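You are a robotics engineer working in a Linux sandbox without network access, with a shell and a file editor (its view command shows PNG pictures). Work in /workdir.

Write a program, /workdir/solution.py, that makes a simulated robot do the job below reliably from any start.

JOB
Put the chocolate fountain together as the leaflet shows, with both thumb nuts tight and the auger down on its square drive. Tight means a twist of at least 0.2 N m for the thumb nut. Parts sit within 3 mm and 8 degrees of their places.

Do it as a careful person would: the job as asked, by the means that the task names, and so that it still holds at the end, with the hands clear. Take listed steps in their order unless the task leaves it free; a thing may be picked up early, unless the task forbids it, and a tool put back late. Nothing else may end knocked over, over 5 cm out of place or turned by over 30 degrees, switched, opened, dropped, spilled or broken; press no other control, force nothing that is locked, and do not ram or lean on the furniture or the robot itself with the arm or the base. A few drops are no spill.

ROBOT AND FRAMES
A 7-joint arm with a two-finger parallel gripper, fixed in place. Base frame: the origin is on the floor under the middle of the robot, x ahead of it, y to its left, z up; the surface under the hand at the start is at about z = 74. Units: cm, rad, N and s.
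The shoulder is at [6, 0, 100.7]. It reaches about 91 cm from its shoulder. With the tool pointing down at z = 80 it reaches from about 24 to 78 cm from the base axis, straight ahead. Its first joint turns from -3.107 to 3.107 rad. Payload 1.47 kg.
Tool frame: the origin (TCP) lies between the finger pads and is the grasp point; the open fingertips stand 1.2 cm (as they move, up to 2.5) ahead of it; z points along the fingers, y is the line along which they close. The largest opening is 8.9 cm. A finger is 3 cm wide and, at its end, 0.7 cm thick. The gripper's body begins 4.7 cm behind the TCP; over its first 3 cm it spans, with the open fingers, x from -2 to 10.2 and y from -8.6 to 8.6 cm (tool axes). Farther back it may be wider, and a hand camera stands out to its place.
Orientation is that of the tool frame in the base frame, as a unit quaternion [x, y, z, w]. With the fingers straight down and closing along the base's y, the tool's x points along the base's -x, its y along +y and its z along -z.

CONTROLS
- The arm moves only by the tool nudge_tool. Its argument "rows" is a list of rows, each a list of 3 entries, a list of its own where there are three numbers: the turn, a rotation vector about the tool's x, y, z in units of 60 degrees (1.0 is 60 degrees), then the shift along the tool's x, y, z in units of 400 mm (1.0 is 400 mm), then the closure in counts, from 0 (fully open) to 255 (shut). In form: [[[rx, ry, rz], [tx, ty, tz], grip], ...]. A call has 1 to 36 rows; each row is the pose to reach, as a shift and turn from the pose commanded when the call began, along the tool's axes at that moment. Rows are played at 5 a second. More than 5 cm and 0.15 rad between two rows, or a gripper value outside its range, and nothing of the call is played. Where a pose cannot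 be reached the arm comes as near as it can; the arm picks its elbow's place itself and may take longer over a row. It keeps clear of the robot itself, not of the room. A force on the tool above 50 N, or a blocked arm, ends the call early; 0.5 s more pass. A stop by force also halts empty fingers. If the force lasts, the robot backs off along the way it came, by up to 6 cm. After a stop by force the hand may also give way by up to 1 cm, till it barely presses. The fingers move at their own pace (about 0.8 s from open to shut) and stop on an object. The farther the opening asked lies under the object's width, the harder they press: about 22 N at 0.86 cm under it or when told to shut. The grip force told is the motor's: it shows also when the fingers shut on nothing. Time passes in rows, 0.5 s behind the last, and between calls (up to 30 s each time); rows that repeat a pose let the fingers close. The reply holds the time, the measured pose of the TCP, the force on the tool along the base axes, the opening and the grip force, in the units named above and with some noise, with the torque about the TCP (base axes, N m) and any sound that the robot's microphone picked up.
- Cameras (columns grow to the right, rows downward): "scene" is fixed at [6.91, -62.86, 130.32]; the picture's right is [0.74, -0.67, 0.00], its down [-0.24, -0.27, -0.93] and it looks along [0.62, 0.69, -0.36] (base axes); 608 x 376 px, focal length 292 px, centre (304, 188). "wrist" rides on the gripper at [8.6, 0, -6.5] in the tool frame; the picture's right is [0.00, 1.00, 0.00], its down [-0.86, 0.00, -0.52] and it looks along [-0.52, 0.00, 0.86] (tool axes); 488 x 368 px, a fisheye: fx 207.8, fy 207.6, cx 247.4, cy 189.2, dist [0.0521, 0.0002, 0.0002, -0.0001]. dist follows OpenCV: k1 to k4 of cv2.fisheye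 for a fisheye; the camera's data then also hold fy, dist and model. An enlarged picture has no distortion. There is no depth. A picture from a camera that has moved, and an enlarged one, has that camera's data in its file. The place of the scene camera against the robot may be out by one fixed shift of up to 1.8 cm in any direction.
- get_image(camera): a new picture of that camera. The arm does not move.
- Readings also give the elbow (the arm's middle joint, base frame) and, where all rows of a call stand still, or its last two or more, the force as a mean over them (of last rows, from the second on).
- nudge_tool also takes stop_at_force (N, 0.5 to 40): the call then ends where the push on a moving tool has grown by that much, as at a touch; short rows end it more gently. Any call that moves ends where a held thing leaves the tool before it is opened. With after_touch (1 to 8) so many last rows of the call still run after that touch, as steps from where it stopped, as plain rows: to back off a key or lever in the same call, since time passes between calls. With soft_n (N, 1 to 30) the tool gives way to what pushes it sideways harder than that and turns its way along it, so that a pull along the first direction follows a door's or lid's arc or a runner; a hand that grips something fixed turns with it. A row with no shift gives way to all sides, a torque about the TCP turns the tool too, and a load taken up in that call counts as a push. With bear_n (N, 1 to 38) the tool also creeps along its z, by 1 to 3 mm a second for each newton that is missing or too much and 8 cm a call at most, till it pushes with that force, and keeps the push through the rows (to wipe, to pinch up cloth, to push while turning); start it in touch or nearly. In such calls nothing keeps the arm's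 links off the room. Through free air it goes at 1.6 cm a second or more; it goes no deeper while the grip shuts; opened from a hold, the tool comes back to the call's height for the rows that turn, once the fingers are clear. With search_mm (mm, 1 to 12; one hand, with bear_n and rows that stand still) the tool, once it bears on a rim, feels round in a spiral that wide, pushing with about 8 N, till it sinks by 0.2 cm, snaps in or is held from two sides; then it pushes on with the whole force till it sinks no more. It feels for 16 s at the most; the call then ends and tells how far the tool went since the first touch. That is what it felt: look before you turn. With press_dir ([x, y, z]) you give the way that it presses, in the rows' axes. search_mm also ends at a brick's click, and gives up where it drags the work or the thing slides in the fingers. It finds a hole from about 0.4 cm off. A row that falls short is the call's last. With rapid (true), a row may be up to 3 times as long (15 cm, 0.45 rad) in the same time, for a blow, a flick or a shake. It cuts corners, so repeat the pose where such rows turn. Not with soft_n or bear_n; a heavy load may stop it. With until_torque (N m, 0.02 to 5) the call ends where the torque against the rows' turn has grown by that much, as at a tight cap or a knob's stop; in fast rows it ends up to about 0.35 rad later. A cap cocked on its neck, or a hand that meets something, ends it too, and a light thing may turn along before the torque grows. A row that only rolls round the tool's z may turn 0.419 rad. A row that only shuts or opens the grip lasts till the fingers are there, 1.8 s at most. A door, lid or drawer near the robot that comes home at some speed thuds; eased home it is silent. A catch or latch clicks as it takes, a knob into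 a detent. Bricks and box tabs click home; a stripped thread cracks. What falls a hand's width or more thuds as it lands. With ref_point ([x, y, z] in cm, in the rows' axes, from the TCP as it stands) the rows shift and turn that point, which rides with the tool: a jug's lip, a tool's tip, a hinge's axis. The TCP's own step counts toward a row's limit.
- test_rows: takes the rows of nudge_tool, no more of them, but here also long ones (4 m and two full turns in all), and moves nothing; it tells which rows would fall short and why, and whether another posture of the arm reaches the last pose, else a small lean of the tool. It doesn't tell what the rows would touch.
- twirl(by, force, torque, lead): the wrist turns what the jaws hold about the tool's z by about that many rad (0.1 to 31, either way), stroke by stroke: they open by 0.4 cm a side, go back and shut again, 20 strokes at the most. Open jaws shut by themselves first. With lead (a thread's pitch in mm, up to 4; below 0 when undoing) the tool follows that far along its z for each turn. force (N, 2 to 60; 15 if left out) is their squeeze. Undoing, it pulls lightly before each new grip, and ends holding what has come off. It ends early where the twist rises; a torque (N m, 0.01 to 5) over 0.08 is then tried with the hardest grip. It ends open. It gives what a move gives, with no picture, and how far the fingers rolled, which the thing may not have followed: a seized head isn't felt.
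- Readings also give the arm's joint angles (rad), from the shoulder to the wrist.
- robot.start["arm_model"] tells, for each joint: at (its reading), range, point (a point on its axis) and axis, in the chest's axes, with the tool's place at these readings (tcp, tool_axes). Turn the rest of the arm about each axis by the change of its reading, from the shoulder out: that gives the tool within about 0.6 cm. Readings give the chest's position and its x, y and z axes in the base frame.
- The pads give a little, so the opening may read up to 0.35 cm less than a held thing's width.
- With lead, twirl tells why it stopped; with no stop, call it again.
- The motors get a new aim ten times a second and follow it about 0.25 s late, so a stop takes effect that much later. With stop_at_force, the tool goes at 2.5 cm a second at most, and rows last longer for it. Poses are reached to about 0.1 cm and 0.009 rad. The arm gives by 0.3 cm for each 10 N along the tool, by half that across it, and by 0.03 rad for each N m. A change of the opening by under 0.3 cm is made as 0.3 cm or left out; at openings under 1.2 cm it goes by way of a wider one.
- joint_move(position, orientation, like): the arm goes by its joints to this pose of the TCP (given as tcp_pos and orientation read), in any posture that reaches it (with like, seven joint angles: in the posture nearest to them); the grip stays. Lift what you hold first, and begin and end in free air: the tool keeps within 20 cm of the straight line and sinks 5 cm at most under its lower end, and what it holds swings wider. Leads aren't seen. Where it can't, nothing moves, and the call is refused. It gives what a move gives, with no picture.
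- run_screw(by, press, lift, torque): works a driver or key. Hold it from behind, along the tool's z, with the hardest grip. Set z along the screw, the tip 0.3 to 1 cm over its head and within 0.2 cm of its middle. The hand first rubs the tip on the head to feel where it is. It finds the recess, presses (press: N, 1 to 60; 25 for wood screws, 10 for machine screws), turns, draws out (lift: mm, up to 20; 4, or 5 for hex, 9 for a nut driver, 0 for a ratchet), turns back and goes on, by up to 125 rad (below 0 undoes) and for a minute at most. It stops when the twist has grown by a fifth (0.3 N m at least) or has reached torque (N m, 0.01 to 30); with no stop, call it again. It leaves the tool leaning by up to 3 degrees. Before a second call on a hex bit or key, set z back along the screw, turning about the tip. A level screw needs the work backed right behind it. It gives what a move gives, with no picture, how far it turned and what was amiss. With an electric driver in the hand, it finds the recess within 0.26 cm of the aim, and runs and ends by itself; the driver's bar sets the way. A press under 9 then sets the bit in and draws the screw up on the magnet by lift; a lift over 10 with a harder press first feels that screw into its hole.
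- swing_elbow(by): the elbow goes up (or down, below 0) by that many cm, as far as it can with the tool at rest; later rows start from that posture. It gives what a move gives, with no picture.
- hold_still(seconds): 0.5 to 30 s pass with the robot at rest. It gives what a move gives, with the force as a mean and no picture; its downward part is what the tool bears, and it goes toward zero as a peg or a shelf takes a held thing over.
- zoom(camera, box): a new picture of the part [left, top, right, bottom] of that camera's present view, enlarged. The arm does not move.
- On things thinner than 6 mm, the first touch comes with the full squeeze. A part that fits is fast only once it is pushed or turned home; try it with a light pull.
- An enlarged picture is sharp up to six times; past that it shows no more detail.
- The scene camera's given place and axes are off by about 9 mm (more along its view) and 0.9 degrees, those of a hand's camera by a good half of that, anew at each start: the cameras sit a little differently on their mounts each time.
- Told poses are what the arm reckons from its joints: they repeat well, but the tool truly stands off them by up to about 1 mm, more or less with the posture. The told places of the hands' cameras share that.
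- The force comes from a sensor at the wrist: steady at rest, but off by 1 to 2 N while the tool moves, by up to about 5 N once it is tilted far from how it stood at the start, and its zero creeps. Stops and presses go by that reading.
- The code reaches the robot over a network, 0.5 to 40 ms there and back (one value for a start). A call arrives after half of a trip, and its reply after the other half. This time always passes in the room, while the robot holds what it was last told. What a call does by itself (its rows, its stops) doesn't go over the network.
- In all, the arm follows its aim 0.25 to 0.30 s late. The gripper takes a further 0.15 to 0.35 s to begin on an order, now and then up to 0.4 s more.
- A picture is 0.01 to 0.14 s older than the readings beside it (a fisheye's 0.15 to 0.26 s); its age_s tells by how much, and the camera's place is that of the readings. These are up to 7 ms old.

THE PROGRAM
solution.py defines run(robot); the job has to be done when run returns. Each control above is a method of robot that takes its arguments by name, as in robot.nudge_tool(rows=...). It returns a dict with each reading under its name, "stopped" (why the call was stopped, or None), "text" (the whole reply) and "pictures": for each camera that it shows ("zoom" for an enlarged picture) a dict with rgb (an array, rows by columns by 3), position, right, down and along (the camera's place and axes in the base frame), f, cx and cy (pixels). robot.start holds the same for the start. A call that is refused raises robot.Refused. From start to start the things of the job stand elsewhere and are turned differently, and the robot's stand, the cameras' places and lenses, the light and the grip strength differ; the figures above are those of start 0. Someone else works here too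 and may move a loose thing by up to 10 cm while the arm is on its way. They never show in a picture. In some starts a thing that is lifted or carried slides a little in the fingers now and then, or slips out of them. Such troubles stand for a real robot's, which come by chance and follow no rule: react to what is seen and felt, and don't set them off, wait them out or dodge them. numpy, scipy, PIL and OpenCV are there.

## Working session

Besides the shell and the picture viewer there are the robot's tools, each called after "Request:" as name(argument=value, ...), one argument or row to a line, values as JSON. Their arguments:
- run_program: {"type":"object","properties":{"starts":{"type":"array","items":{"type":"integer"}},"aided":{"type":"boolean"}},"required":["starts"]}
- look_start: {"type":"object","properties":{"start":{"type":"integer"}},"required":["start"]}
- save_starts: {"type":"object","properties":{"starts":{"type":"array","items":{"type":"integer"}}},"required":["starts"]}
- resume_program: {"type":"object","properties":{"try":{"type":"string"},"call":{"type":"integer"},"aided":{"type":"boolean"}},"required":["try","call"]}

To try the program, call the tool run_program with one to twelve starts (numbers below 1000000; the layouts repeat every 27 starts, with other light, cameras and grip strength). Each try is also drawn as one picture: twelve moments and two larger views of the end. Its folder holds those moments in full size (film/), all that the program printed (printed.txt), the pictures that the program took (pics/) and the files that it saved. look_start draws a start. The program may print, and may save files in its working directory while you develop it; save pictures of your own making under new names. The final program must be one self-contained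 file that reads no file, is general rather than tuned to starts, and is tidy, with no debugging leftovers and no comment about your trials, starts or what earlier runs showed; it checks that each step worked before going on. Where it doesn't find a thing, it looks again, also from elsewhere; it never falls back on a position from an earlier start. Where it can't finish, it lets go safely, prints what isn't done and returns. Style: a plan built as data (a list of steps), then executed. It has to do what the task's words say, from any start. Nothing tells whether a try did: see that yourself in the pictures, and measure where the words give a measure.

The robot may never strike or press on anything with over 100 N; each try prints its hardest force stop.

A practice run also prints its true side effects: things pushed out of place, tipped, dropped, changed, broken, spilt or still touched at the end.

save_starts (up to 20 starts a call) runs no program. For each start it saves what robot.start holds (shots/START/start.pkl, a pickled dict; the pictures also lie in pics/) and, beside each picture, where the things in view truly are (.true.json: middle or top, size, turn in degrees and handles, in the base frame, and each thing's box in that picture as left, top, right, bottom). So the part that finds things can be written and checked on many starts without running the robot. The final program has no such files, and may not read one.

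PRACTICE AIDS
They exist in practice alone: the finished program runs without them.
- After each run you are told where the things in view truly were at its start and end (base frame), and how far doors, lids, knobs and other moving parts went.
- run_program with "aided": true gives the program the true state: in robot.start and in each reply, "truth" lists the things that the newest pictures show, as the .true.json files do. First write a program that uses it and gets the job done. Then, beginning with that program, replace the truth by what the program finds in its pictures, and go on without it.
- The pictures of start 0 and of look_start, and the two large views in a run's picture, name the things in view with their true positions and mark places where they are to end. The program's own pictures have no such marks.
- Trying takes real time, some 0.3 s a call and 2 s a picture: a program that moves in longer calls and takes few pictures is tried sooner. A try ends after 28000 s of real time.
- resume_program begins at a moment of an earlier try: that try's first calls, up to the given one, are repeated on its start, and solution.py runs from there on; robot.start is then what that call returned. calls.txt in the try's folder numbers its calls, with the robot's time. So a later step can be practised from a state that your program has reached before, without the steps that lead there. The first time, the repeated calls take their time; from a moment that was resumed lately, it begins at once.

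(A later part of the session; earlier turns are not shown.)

View /workdir/runs/002_start2/pics/000_scene.png

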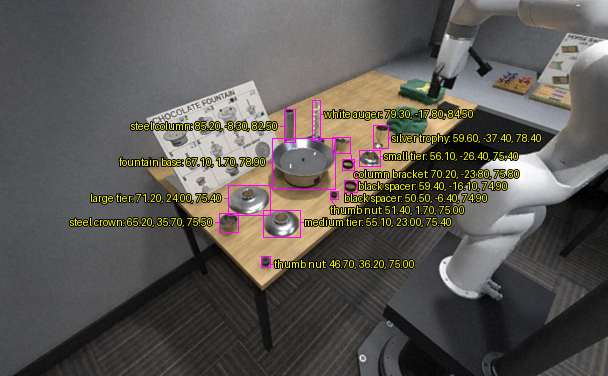

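```bash
cd /workdir; cat > solution.py <<'E'
import numpy as np
from PIL import Image
from scipy.spatial.transform import Rotation as R

def run(robot):
    st = dict(robot.start)
    print([t for t in st.get('truth', [])])
    r = robot.zoom(camera='scene', box=[275,130,380,232])
    Image.fromarray(r['pictures']['zoom']['rgb']).save('z_scene.png')
    print(r['text'])
    print({k:v for k,v in r['pictures']['zoom'].items() if k!='rgb'}, r['pictures']['zoom']['rgb'].shape)
    r = robot.joint_move(position=[58,10,108], orientation=[0,1,0,0])
    print(r['text'])
    r = robot.get_image(camera='wrist')
    print(r['text'])
    q = (R.from_euler('y',-20,degrees=True)*R.from_quat([0,1,0,0])).as_quat()
    r = robot.joint_move(position=[64,13,104], orientation=list(q))
    r = robot.get_image(camera='wrist')
    print(r['text'])
    for i,b in enumerate([[120,60,380,300],[160,80,250,170],[250,80,340,170],[160,160,250,250],[250,160,340,250]]):
        r = robot.zoom(camera='wrist', box=b)
        print({k:v for k,v in r['pictures']['zoom'].items() if k!='rgb'}, r['pictures']['zoom']['rgb'].shape)
    r = robot.nudge_tool(rows=[[[0,0,0],[0,0,-0.01],0]])
    print(r['text'], r.keys(), r['pictures'].keys())
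E
```

```text
(no output)
```

Request:
run_program(
  starts=[0],
  aided=true,
)

```text
start 0: the program ran to its end; ended at 4 s after 11 calls; force stops 0; side effects: none; picture: runs/003_start0/film.png
truly, at the start (base frame, cm): fountain base middle [52.8, 9.6, 78.9], turned -85.0 degrees; column bracket middle [61.2, -14.8, 75.8], turned -114.0 degrees; white auger middle [71.5, -9.5, 84.5], turned -95.0 degrees; steel column middle [73.6, 7.9, 82.5], turned -155.0 degrees; large tier middle [65.0, 35.0, 75.4], turned -79.0 degrees; black spacer middle [49.5, -7.9, 74.9], turned -74.0 degrees; medium tier middle [48.6, 30.3, 75.4], turned -86.0 degrees; black spacer middle [42.8, -10.6, 74.9], turned -78.0 degrees; small tier middle [46.3, -20.8, 75.4], turned -69.0 degrees; steel crown middle [51.4, 42.6, 75.5], turned -74.0 degrees; thumb nut middle [36.7, 34.1, 75.0], turned -175.0 degrees; thumb nut middle [37.6, 14.2, 75.0], turned 159.0 degrees; silver trophy middle [53.5, -30.0, 78.4], turned -85.0 degrees; auger holder middle [71.5, -9.5, 75.5], turned -95.0 degrees
truly, at the end (base frame, cm): fountain base middle [52.8, 9.6, 78.9], turned -85.0 degrees; column bracket middle [61.2, -14.8, 75.8], turned -114.0 degrees; white auger middle [71.5, -9.5, 84.5], turned -95.0 degrees; steel column middle [73.6, 7.9, 82.5], turned -155.0 degrees; large tier middle [65.0, 35.0, 75.4], turned -79.0 degrees; black spacer middle [49.5, -7.9, 74.9], turned -74.0 degrees; medium tier middle [48.6, 30.3, 75.4], turned -86.0 degrees; black spacer middle [42.8, -10.6, 74.9], turned -78.0 degrees; small tier middle [46.3, -20.8, 75.4], turned -69.0 degrees; steel crown middle [51.4, 42.6, 75.5], turned -74.0 degrees; thumb nut middle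 [36.7, 34.1, 75.0], turned -175.0 degrees; thumb nut middle [37.6, 14.2, 75.0], turned 159.0 degrees; fountain leaflet middle [89.9, 19.8, 87.3], turned -86.0 degrees; auger holder middle [71.5, -9.5, 75.5], turned -95.0 degrees
long': array([ 0.6225,  0.6947, -0.3604]), 'f': 1076.7, 'cx': 217.4, 'cy': 213.8, 'age_s': 0.093} (376, 608, 3)
clock: 2.0
tcp_pos: [58.05, 9.98, 108.01]
orientation: [-0.001, 1.0, 0.0, -0.003]
wrist_force: [0.0, 0.1, -0.4]
wrist_torque: [0.0, -0.01, -0.01]
grip_width: 8.88
gripper_force: 0.0
joint angles: [2.342, -0.45, -1.845, 1.466, -0.429, 1.553, -2.663]
elbow: [19.41, -6.51, 126.49]
chest position: [-0.0, -0.0, 100.7]
chest axes: [[1.0, 0.0001, 0.0], [-0.0001, 1.0, 0.0], [0.0, 0.0, 1.0]]
taken
taken
{'position': array([ 53.73,  13.08, 107.1 ]), 'right': array([-1.4e-03,  1.0e+00,  6.0e-04]), 'down': array([6.282e-01, 3.000e-04, 7.780e-01]), 'along': array([ 0.778 ,  0.0015, -0.6282]), 'f': 302.2, 'cx': 237.5, 'cy': 265.1, 'age_s': 0.242} (488, 488, 3)
{'position': array([ 53.74,  13.07, 107.1 ]), 'right': array([-1.4e-03,  1.0e+00,  9.0e-04]), 'down': array([6.279e-01, 1.000e-04, 7.783e-01]), 'along': array([ 0.7783,  0.0016, -0.6279]), 'f': 953.2, 'cx': 467.6, 'cy': 576.0, 'age_s': 0.229} (488, 488, 3)
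{'position': array([ 53.75,  13.07, 107.11]), 'right': array([-0.0013,  1.    ,  0.0011]), 'down': array([ 6.275e-01, -1.000e-04,  7.786e-01]), 'along': array([ 0.7786,  0.0017, -0.6275]), 'f': 945.6, 'cx': -5.7, 'cy': 575.3, 'age_s': 0.215} (488, 488, 3)
{'position': array([ 53.75,  13.08, 107.12]), 'right': array([-0.0014,  1.    ,  0.0012]), 'down': array([ 6.272e-01, -2.000e-04,  7.788e-01]), 'along': array([ 0.7788,  0.0018, -0.6272]), 'f': 1044.5, 'cx': 474.3, 'cy': 156.4, 'age_s': 0.245} (488, 488, 3)
{'position': array([ 53.74,  13.08, 107.12]), 'right': array([-0.0015,  1.    ,  0.0012]), 'down': array([ 6.271e-01, -1.000e-04,  7.789e-01]), 'along': array([ 0.7789,  0.0019, -0.6271]), 'f': 1032.8, 'cx': -13.0, 'cy': 156.5, 'age_s': 0.232} (488, 488, 3)
clock: 4.2
tcp_pos: [63.84, 12.97, 104.39]
orientation: [0.0, 0.985, 0.002, 0.175]
wrist_force: [-0.2, 0.3, 0.0]
wrist_torque: [-0.05, -0.01, -0.02]
grip_width: 8.88
gripper_force: 0.0
joint angles: [2.25, -0.403, -1.805, 1.749, -0.611, 1.019, -2.527]
elbow: [17.9, -6.59, 127.21]
joints allow a turn about the tool's z of: [5.76, -0.698]
chest position: [-0.0, -0.0, 100.7]
chest axes: [[1.0, 0.0, 0.0], [0.0, 1.0, 0.0], [0.0, 0.0, 1.0]] dict_keys(['stopped', 'text', 'clock', 'tcp_pos', 'orientation', 'wrist_force', 'wrist_torque', 'grip_width', 'gripper_force', 'joint angles', 'elbow', "joints allow a turn about the tool's z of", 'chest position', 'chest axes', 'truth', 'pictures']) dict_keys([])
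```

```bash
cd /workdir; ls -R runs/003_start0; head -c 3000 runs/003_start0/printed.txt; cat runs/003_start0/calls.txt; python3 -c "
from PIL import Image
import glob
fs=sorted(glob.glob('runs/003_start0/pics/*.png'))
print(fs)
ims=[Image.open(f) for f in fs if 'zoom' in f]
M=Image.new('RGB',(608*3,488*2))
for i,im in enumerate(ims): M.paste(im,((i%3)*608,(i//3)*488))
M.save('pics/a.png')
"
```

```text
runs/003_start0:
calls.txt
film
film.png
pics
printed.txt
solution.py
z_scene.png

runs/003_start0/film:
00_0s.png
01_0s.png
02_0s.png
03_0s.png
04_0s.png
05_0s.png
06_4s.png
07_4s.png
08_4s.png
09_4s.png
10_4s.png
11_4s.png

runs/003_start0/pics:
000_scene.json
000_scene.png
000_wrist.json
000_wrist.png
001_zoom.json
001_zoom.png
003_wrist.json
003_wrist.png
005_wrist.json
005_wrist.png
006_zoom.json
006_zoom.png
007_zoom.json
007_zoom.png
008_zoom.json
008_zoom.png
009_zoom.json
009_zoom.png
010_zoom.json
010_zoom.png
[{'name': 'fountain base', 'centre': [52.8, 9.6, 78.9], 'size': [22.6, 22.6, 9.9], 'yaw': -85.0, 'tilt': 0, 'foot_top_z': [74.0, 83.9]}, {'name': 'column bracket', 'centre': [61.2, -14.8, 75.8], 'size': [14.1, 4.7, 3.6], 'yaw': -114.0, 'tilt': 0, 'foot_top_z': [74.0, 77.6]}, {'name': 'white auger', 'centre': [71.5, -9.5, 84.5], 'size': [2.7, 2.7, 19.8], 'yaw': -95.0, 'tilt': 0, 'foot_top_z': [74.6, 94.4]}, {'name': 'steel column', 'centre': [73.6, 7.9, 82.5], 'size': [4.7, 4.5, 17.0], 'yaw': -155.0, 'tilt': 0, 'foot_top_z': [74.0, 91.0]}, {'name': 'large tier', 'centre': [65.0, 35.0, 75.4], 'size': [14.4, 14.4, 2.8], 'yaw': -79.0, 'tilt': 0, 'foot_top_z': [74.0, 76.8]}, {'name': 'black spacer', 'centre': [49.5, -7.9, 74.9], 'size': [4.7, 4.5, 1.8], 'yaw': -74.0, 'tilt': 0, 'foot_top_z': [74.0, 75.8]}, {'name': 'medium tier', 'centre': [48.6, 30.3, 75.4],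 'size': [11.6, 11.6, 2.8], 'yaw': -86.0, 'tilt': 0, 'foot_top_z': [74.0, 76.8]}, {'name': 'black spacer', 'centre': [42.8, -10.6, 74.9], 'size': [4.7, 4.5, 1.8], 'yaw': -78.0, 'tilt': 0, 'foot_top_z': [74.0, 75.8]}, {'name': 'small tier', 'centre': [46.3, -20.8, 75.4], 'size': [8.8, 8.8, 2.8], 'yaw': -69.0, 'tilt': 0, 'foot_top_z': [74.0, 76.8]}, {'name': 'steel crown', 'centre': [51.4, 42.6, 75.5], 'size': [5.8, 5.5, 3.0], 'yaw': -74.0, 'tilt': 0, 'foot_top_z': [74.0, 77.0]}, {'name': 'thumb nut', 'centre': [36.7, 34.1, 75.0], 'size': [2.6, 2.6, 2.0], 'yaw': -175.0, 'tilt': 0, 'foot_top_z': [74.0, 76.0]}, {'name': 'thumb nut', 'centre': [37.6, 14.2, 75.0], 'size': [2.6, 2.6, 2.0], 'yaw': 159.0, 'tilt': 0, 'foot_top_z': [74.0, 76.0]}, {'name': 'silver trophy', 'centre': [53.5, -30.0, 78.4], 'size': [5.0, 4.8, 8.8], 'yaw': -85.0, 'tilt': 0, 'foot_top_z': [74.0, 82.8]}, {'name': 'auger holder', 'centre': [71.5, -9.5, 75.5], 'size': [6.0, 6.0, 3.0], 'yaw': -95.0, 'tilt': 0, 'foot_top_z': [74.0, 77.0]}]
3.69 times; it has an f, cx and cy of its own
{'position': array([  6.91, -62.86, 130.32]), 'right': array([ 0.7447, -0.6674,  0.    ]), 'down': array([-0.2405, -0.2684, -0.9328]), 'along': array([ 0.6225,  0.6947, -0.3604]), 'f': 1076.7, 'cx': 217.4, 'cy': 213.8, 'age_s': 0.093} (376, 608, 3)
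clock: 2.0
tcp_pos: [58.05, 9.98, 108.01]
orientation: [-0.001, 1.0, 0.0, -0.003]
wrist_force: [0.0, 0.1, -0.4]
wrist_torque: [0.0, -0.01, -0.01]
grip_width: 8.88
gripper_force: 0.0
joint angles: [2.342, -0.45, -1.845, 1.466, -0.429, 1.553, -2.663]
elbow: [19.41, -6.51, 126.49]
chest position: [-0.0, -0.0, 100.7]
chest axes: [[1.0, 0.0001, 0.0], [-0.0001, 1.0, 0.0], [0.0, 0.0, 1.0]]
taken
taken
{'position': array([ 53.73,  13.08, 107.1 ]), 'right': array([-1.4e-03,  1.0e+00,  6.0e-04]), 'down': array([6.282e-01, 3.000e-04, 7.780e-01]), 'along': array([ 0.778 ,  0.0015, -0.6282]), 'f': 302.2, 'cx': 237.5, 'cy': 265.1, 'age_s': 0.242} (488, 488, 3)
{'position': array([ 53.74,  13.07, 107.1 ]), 'right': array([-1.4e-03,  1.0e+00,  9.0e-04]), 'down': array([6.279e-01, 1.000e-04, 7.783e-01]), 'along': array([ 0.7783,1 0.0 s zoom
2 2.0 s joint_move
3 2.0 s get_image
4 3.4 s joint_move
5 3.4 s get_image
6 3.4 s zoom
7 3.4 s zoom
8 3.4 s zoom
9 3.5 s zoom
10 3.5 s zoom
11 4.2 s nudge_tool
['runs/003_start0/pics/000_scene.png', 'runs/003_start0/pics/000_wrist.png', 'runs/003_start0/pics/001_zoom.png', 'runs/003_start0/pics/003_wrist.png', 'runs/003_start0/pics/005_wrist.png', 'runs/003_start0/pics/006_zoom.png', 'runs/003_start0/pics/007_zoom.png', 'runs/003_start0/pics/008_zoom.png', 'runs/003_start0/pics/009_zoom.png', 'runs/003_start0/pics/010_zoom.png']
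```

View /workdir/pics/a.png

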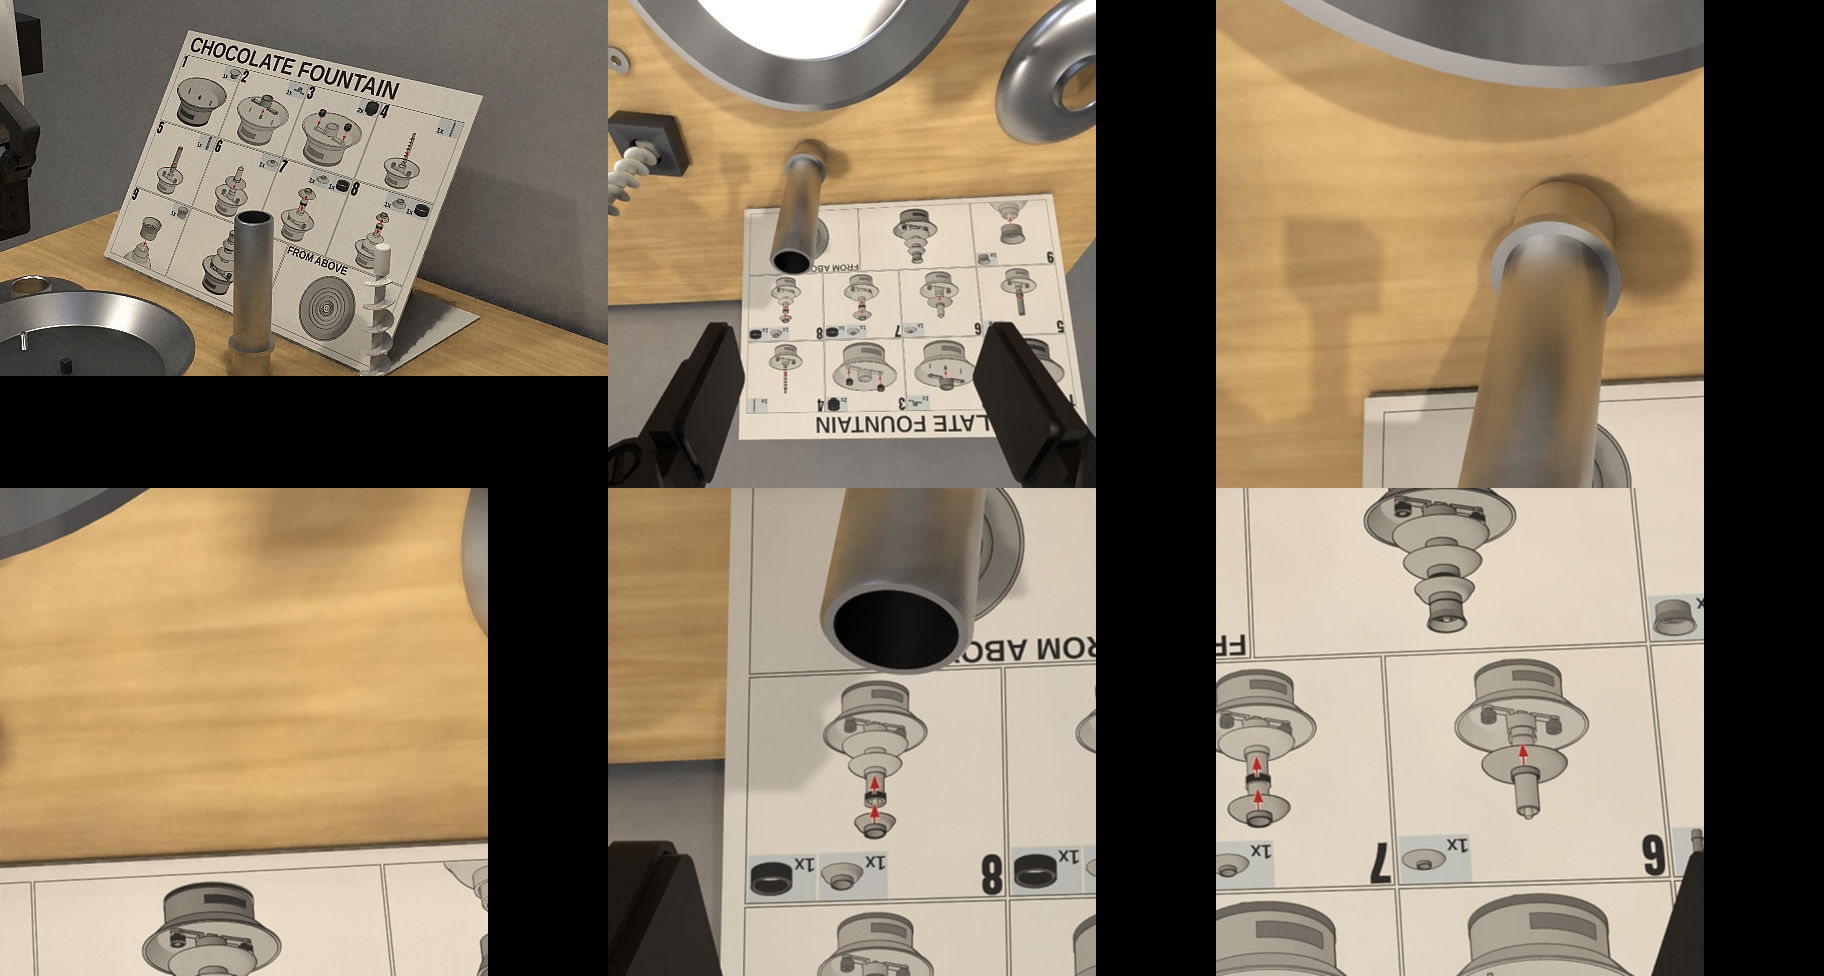

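```bash
cd /workdir; mkdir -p dev; cat > dev/lib0.py <<'E'
import numpy as np, pickle, time
import cv2
from scipy.spatial.transform import Rotation as Rot
np.set_printoptions(precision=2, suppress=True, linewidth=200)

def tool_R(yaw=0.0, pitch=0.0):
    """fingers down; yaw about base z; pitch>0 tips the fingers outward (away from the camera side)"""
    return Rot.from_euler('z', yaw).as_matrix() @ Rot.from_euler('y', -pitch).as_matrix() @ np.diag([-1., 1, -1])

def project(pic, P):
    d = np.atleast_2d(P) - pic['position']
    x, y, z = d @ pic['right'], d @ pic['down'], d @ pic['along']
    if pic.get('model') == 'fisheye':
        r = np.hypot(x, y) + 1e-12
        th = np.arctan2(r, z); k = pic['dist']
        td = th * (1 + k[0]*th**2 + k[1]*th**4 + k[2]*th**6 + k[3]*th**8)
        return np.stack([pic['cx'] + pic['f']*td*x/r, pic['cy'] + pic['fy']*td*y/r], -1)
    return np.stack([pic['cx'] + pic['f']*x/z, pic['cy'] + pic['f']*y/z], -1)

class Arm:
    def __init__(s, robot):
        s.r = robot; s.last = robot.start
        s.p = np.array(robot.start['tcp_pos'], float); s.R = Rot.from_quat(robot.start['orientation']).as_matrix()
        s.grip = 0
        s.pic = robot.start['pictures'].get('wrist')
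        s.n = 0
    def rows_to(s, poses, grip):
        rows = []
        for p, R in poses:
            rv = Rot.from_matrix(s.R.T @ R).as_rotvec() / (np.pi/3)
            rows.append([list(map(float, rv)), list(map(float, s.R.T @ (p - s.p) / 40)), int(grip)])
        return rows
    def move(s, p=None, R=None, grip=None, step=4.0, astep=0.13, hold=0, **kw):
        p = s.p.copy() if p is None else np.array(p, float); R = s.R if R is None else R
        if grip is not None: s.grip = grip
        while True:
            rv = Rot.from_matrix(s.R.T @ R).as_rotvec()
            n = max(1, int(np.ceil(max(np.linalg.norm(p - s.p)/step, np.linalg.norm(rv)/astep))))
            m = min(n, 36-hold)
            poses = [(s.p + (p - s.p)*i/n, s.R @ Rot.from_rotvec(rv*i/n).as_matrix()) for i in range(1, m+1)]
            poses += [poses[-1]]*hold
            r = s.r.nudge_tool(rows=s.rows_to(poses, s.grip), **kw)
            s.last = r
            s.p, s.R = poses[-1]
            if r['stopped'] or kw:
                print('  stopped', r['stopped'])
                s.sync()
                return r
            if m == n: 
                e = np.linalg.norm(np.array(r['tcp_pos']) - s.p)
                if e > 0.3: print('  pos err', np.array(r['tcp_pos']) - s.p, r['text'])
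                return r
    def sync(s):
        s.p = np.array(s.last['tcp_pos'], float); s.R = Rot.from_quat(s.last['orientation']).as_matrix()
    def jmove(s, p, R, like=None):
        kw = {} if like is None else dict(like=list(map(float, like)))
        s.last = s.r.joint_move(position=list(map(float, p)), orientation=list(map(float, Rot.from_matrix(R).as_quat())), **kw)
        s.p, s.R = np.array(p, float), R
        return s.last
    def look(s):
        s.pic = s.r.get_image(camera='wrist')['pictures']['wrist']
        return s.pic
    def zoom(s, P, rad, pic=None, cam='wrist'):
        pic = pic or s.pic
        c = project(pic, P)[0]
        h = max(12, pic['f']*rad/np.linalg.norm(np.array(P) - pic['position']))
        H, W = pic['rgb'].shape[:2]
        box = [int(max(0, c[0]-h)), int(max(0, c[1]-h)), int(min(W, c[0]+h)), int(min(H, c[1]+h))]
        r = s.r.zoom(camera=cam, box=box)
        return r['pictures']['zoom']
    def cam_pose(s, target, dist, yaw, pitch, up=0.0):
        """tool pose that puts the camera at dist from target, which shows `up` rad above the optical axis"""
        R = tool_R(yaw, pitch)
        a = np.array([-0.517, 0, 0.856]); dn = np.array([-0.856, 0, -0.517])
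        d = R @ (a*np.cos(up) - dn*np.sin(up))
        return np.array(target) - d*dist - R @ np.array([8.6, 0, -6.5]), R
E
cat > dev/t1.py <<'E'
def run(robot):
    A = Arm(robot)
    T = {}
    for t in robot.start['truth']: T.setdefault(t['name'], t)
    A.jmove([55,10,110], tool_R(0,0))
    L = np.array([89.9,19.8,87.3])
    p,R = A.cam_pose(L, 36, 0.07, 0.5, 0.15)
    print(p)
    A.move(p,R,hold=3); A.look()
    print(A.last['joint angles'])
    yaw=np.radians(4); ey=np.array([-np.sin(yaw),np.cos(yaw),0]); eu=np.array([np.cos(yaw)*0.45,np.sin(yaw)*.45,0.89])
    for v in (7,-1,-9):
        for u in (13,4.5,-4.5,-13):
            A.zoom(L+u*ey+v*eu,6.3)
    A.move([55,10,110], tool_R(0,0))
    for nm,rad,pitch,yaw,d in [('fountain base',7,-0.3,0,24),('fountain base',7,0.1,0,24),('column bracket',8,-0.3,-0.3,22),('column bracket',8,0.4,-0.3,24),('white auger',11,0.6,-0.3,30),('small tier',5,0.4,-0.5,22),('steel crown',4,-0.3,0.7,22),('steel crown',4,0.4,0.7,22),('thumb nut',2.5,-0.3,0.7,18),('thumb nut',2.5,0.4,0.7,22),('large tier',8,0.4,0.7,25)]:
        c=np.array(T[nm]['centre'])
        p,R=A.cam_pose(c,d,yaw,pitch,0.15)
        print(nm,p)
        A.move([A.p[0],A.p[1],102]); A.move([p[0],p[1],102],R); A.move(p,R,hold=3); A.look(); A.zoom(c,rad)
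        print(A.last['joint angles'])
        if nm=='white auger':
            A.zoom(c+[0,0,8],4); A.zoom(c-[0,0,7],4)
E
cat dev/lib0.py dev/t1.py > solution.py
cat > dev/mont.py <<'E'
import sys, glob
from PIL import Image, ImageDraw
def mont(fs, out, cols=4, size=None):
    ims=[Image.open(f).convert('RGB') for f in fs]
    if size: ims=[im.resize((size,int(size*im.size[1]/im.size[0])), Image.LANCZOS) for im in ims]
    w=max(i.size[0] for i in ims); h=max(i.size[1] for i in ims)
    rows=(len(ims)+cols-1)//cols
    M=Image.new('RGB',(w*min(cols,len(ims)),h*rows))
    for i,im in enumerate(ims):
        ImageDraw.Draw(im).text((3,3),'/'.join(fs[i].split('/')[-3:]).replace('/pics',''),fill=(255,0,255))
        M.paste(im,((i%cols)*w,(i//cols)*h))
    M.save(out)
if __name__=='__main__':
    mont(sys.argv[3:], '/workdir/pics/a.png', int(sys.argv[1]), int(sys.argv[2]) or None)
E
```

```text
(no output)
```

Request:
run_program(
  starts=[0],
  aided=true,
)

```text
start 0: the program ran to its end; ended at 62 s after 73 calls; force stops 0; side effects: none; picture: runs/004_start0/film.png
truly, at the start (base frame, cm): fountain base middle [52.8, 9.6, 78.9], turned -85.0 degrees; column bracket middle [61.2, -14.8, 75.8], turned -114.0 degrees; white auger middle [71.5, -9.5, 84.5], turned -95.0 degrees; steel column middle [73.6, 7.9, 82.5], turned -155.0 degrees; large tier middle [65.0, 35.0, 75.4], turned -79.0 degrees; black spacer middle [49.5, -7.9, 74.9], turned -74.0 degrees; medium tier middle [48.6, 30.3, 75.4], turned -86.0 degrees; black spacer middle [42.8, -10.6, 74.9], turned -78.0 degrees; small tier middle [46.3, -20.8, 75.4], turned -69.0 degrees; steel crown middle [51.4, 42.6, 75.5], turned -74.0 degrees; thumb nut middle [36.7,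 34.1, 75.0], turned -175.0 degrees; thumb nut middle [37.6, 14.2, 75.0], turned 159.0 degrees; silver trophy middle [53.5, -30.0, 78.4], turned -85.0 degrees; auger holder middle [71.5, -9.5, 75.5], turned -95.0 degrees
truly, at the end (base frame, cm): fountain base middle [52.8, 9.6, 78.9], turned -85.0 degrees; column bracket middle [61.2, -14.8, 75.8], turned -114.0 degrees; white auger middle [71.5, -9.5, 84.5], turned -95.0 degrees; steel column middle [73.6, 7.9, 82.5], turned -155.0 degrees; large tier middle [65.0, 35.0, 75.4], turned -79.0 degrees; black spacer middle [49.5, -7.9, 74.9], turned -74.0 degrees; medium tier middle [48.6, 30.3, 75.4], turned -86.0 degrees; black spacer middle [42.8, -10.6, 74.9], turned -78.0 degrees; small tier middle [46.3, -20.8, 75.4], turned -69.0 degrees; steel crown middle [51.4, 42.6, 75.5], turned -74.0 degrees; thumb nut middle [36.7, 34.1, 75.0], turned -175.0 degrees; thumb nut middle [37.6, 14.2, 75.0], turned 159.0 degrees; fountain leaflet middle [89.9, 19.8, 87.3], turned -86.0 degrees; auger holder middle [71.5, -9.5, 75.5], turned -95.0 degrees
.99, 28.67, 98.94]
orientation: [-0.303, 0.923, 0.045, 0.235]
wrist_force: [0.1, -0.3, 0.4]
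wrist_torque: [0.01, 0.05, 0.01]
grip_width: 8.88
gripper_force: 0.1
joint angles: [1.005, -0.705, 0.01, 2.735, -0.34, 0.712, -2.548]
elbow: [-2.11, -12.58, 126.41]
joints allow a turn about the tool's z of: [4.014, -1.047]
chest position: [-0.0, -0.01, 100.7]
chest axes: [[1.0, 0.0, 0.0], [0.0, 1.0, 0.0001], [0.0, -0.0001, 1.0]]
  pos err [-3.28 -2.09 -2.93] clock: 56.6
tcp_pos: [29.42, 28.64, 84.86]
orientation: [-0.303, 0.922, 0.046, 0.234]
wrist_force: [-0.2, -0.1, 0.5]
mean force: [0.0, 0.1, 0.21]
wrist_torque: [0.0, 0.01, 0.0]
grip_width: 8.88
gripper_force: 0.2
joint angles: [0.609, -0.304, 0.232, 2.89, -0.759, 0.124, -2.194]
elbow: [2.1, -1.2, 130.2]
joints allow a turn about the tool's z of: [4.887, -1.047]
chest position: [-0.0, -0.0, 100.7]
chest axes: [[1.0, 0.0, 0.0], [0.0, 1.0, 0.0], [0.0, 0.0, 1.0]]
[0.609, -0.304, 0.232, 2.89, -0.759, 0.124, -2.194]
large tier [59.37 30.26 90.3 ]
  pos err [-4.78 -2.05 -2.98] clock: 58.2
tcp_pos: [27.92, 28.68, 99.02]
orientation: [-0.303, 0.922, 0.047, 0.235]
wrist_force: [-0.2, -0.1, 0.4]
wrist_torque: [-0.01, 0.01, 0.0]
grip_width: 8.88
gripper_force: 0.2
joint angles: [1.026, -0.712, -0.009, 2.737, -0.358, 0.717, -2.534]
elbow: [-1.8, -13.01, 126.28]
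joints allow a turn about the tool's z of: [4.014, -1.047]
chest position: [-0.0, -0.0, 100.7]
chest axes: [[1.0, 0.0, 0.0], [0.0, 1.0, 0.0], [0.0, 0.0, 1.0]]
  pos err [-4.91 -4.11 -0.35] clock: 60.3
tcp_pos: [54.46, 26.15, 101.65]
orientation: [-0.303, 0.922, 0.045, 0.235]
wrist_force: [-0.1, 0.1, 0.6]
wrist_torque: [-0.04, 0.04, 0.0]
grip_width: 8.88
gripper_force: 0.0
joint angles: [1.752, -0.194, -1.216, 2.149, -0.318, 0.595, -3.06]
elbow: [11.5, -2.9, 129.8]
joints allow a turn about the tool's z of: [6.283, -0.524]
chest position: [-0.0, -0.0, 100.7]
chest axes: [[1.0, 0.0, 0.0], [0.0, 1.0, 0.0], [0.0, 0.0, 1.0]]
  pos err [-3.85 -4.02 -0.35] clock: 62.0
tcp_pos: [55.52, 26.24, 89.95]
orientation: [-0.303, 0.922, 0.046, 0.235]
wrist_force: [0.1, 0.1, 0.6]
mean force: [0.22, 0.21, 0.06]
wrist_torque: [-0.03, 0.05, -0.01]
grip_width: 8.88
gripper_force: 0.1
joint angles: [2.498, -0.353, -2.028, 2.224, -0.782, 0.356, -2.724]
elbow: [18.71, -3.6, 127.41]
joints allow a turn about the tool's z of: [6.109, -0.524]
chest position: [-0.0, -0.0, 100.7]
chest axes: [[1.0, 0.0, 0.0], [0.0, 1.0, 0.0], [0.0, 0.0, 1.0]]
[2.498, -0.353, -2.028, 2.224, -0.782, 0.356, -2.724]
```

```bash
cd /workdir; grep -v -E "^(wrist_|grip|elbow|chest|mean|orient)" runs/004_start0/printed.txt | head -60; python3 -c "
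import glob
from PIL import Image
fs=sorted(glob.glob('runs/004_start0/pics/*zoom.png'))
print(len(fs))
M=Image.new('RGB',(488*4,488*3))
for i,f in enumerate(fs[:12]): M.paste(Image.open(f).rotate(180),((i%4)*488,(i//4)*488))
M.save('pics/a.png')
M=Image.new('RGB',(488*4,488*4))
for i,f in enumerate(fs[12:]): M.paste(Image.open(f).rotate(180),((i%4)*488,(i//4)*488))
M.save('pics/b.png')
"
```

```text
[ 72.56  18.58 108.28]
[2.669, -0.649, -1.981, 1.356, -0.887, 1.091, -2.489]
fountain base [56.86  9.6  94.04]
[2.512, -0.733, -1.998, 1.489, -0.517, 1.611, -2.595]
fountain base [50.64  9.6  94.43]
[1.623, -0.387, -1.304, 2.213, -0.487, 0.988, -2.559]
column bracket [ 65.26 -16.05  88.95]
  pos err [-1.27  2.13 -0.02] clock: 16.8
tcp_pos: [63.99, -13.92, 101.98]
joint angles: [2.686, -1.004, -2.211, 0.471, -0.709, 2.082, -2.915]
out of reach, approached as far as the arm can: row 8 (row 8: the arm is stretched; short by 2.5 cm and 0.035 rad)
joints allow a turn about the tool's z of: [6.109, -0.175]
  pos err [-0.83  2.12 -0.02] clock: 18.8
tcp_pos: [64.43, -13.93, 88.93]
joint angles: [2.363, -1.052, -2.032, 1.066, -0.789, 1.714, -2.735]
joints allow a turn about the tool's z of: [6.109, -0.349]
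[2.363, -1.052, -2.032, 1.066, -0.789, 1.714, -2.735]
column bracket [ 54.84 -12.83  90.  ]
  pos err [-1.31  2.17  0.05] clock: 20.5
tcp_pos: [63.95, -13.88, 102.05]
joint angles: [2.667, -1.028, -2.072, 0.466, -0.824, 2.107, -2.89]
joints allow a turn about the tool's z of: [6.109, -0.175]
  pos err [-1.29  1.87 -0.4 ] clock: 22.4
tcp_pos: [53.55, -10.96, 101.6]
joint angles: [1.15, -0.744, -1.129, 2.246, -0.97, 0.993, -2.414]
joints allow a turn about the tool's z of: [6.109, -0.698]
  pos err [-0.93  1.91 -0.36] clock: 24.4
tcp_pos: [53.91, -10.92, 89.64]
joint angles: [1.311, -0.648, -1.499, 2.381, -1.201, 0.672, -2.248]
joints allow a turn about the tool's z of: [5.934, -0.873]
[1.311, -0.648, -1.499, 2.381, -1.201, 0.672, -2.248]
white auger [ 57.77  -5.25 100.37]
  pos err [-1.29  1.88 -0.29] clock: 25.9
tcp_pos: [53.55, -10.95, 101.71]
joint angles: [1.147, -0.74, -1.127, 2.243, -0.963, 0.991, -2.417]
joints allow a turn about the tool's z of: [6.109, -0.698]
  pos err [-1.5   2.03 -0.32] clock: 27.0
tcp_pos: [56.27, -3.22, 101.68]
joint angles: [1.175, -0.6, -1.072, 2.34, -1.148, 0.761, -2.093]
joints allow a turn about the tool's z of: [5.585, -1.047]
  pos err [-1.47  1.92 -0.35] clock: 28.3
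tcp_pos: [56.3, -3.33, 100.02]
joint angles: [1.182, -0.576, -1.112, 2.363, -1.178, 0.707, -2.066]
joints allow a turn about the tool's z of: [5.585, -1.047]
[1.182, -0.576, -1.112, 2.363, -1.178, 0.707, -2.066]
small tier [ 41.71 -18.29  88.19]
  pos err [-1.46  1.95 -0.33] clock: 29.2
tcp_pos: [56.31, -3.3, 101.67]
joint angles: [1.169, -0.597, -1.07, 2.34, -1.141, 0.754, -2.1]
joints allow a turn about the tool's z of: [5.585, -1.047]
  pos err [-1.22  1.61 -0.78] clock: 31.1
tcp_pos: [40.49, -16.68, 101.22]
joint angles: [0.675, -1.073, -0.84, 2.548, -1.014, 1.182, -2.351]
joints allow a turn about the tool's z of: [6.283, -0.873]
  pos err [-0.7   1.53 -0.74] clock: 33.0
tcp_pos: [41.01, -16.76, 87.45]
joint angles: [0.726, -0.953, -1.255, 2.723, -1.414, 0.838, -2.161]
joints allow a turn about the tool's z of: [6.283, -0.873]
[0.726, -0.953, -1.255, 2.723, -1.414, 0.838, -2.161]
steel crown [54.65 45.33 88.65]
25
```

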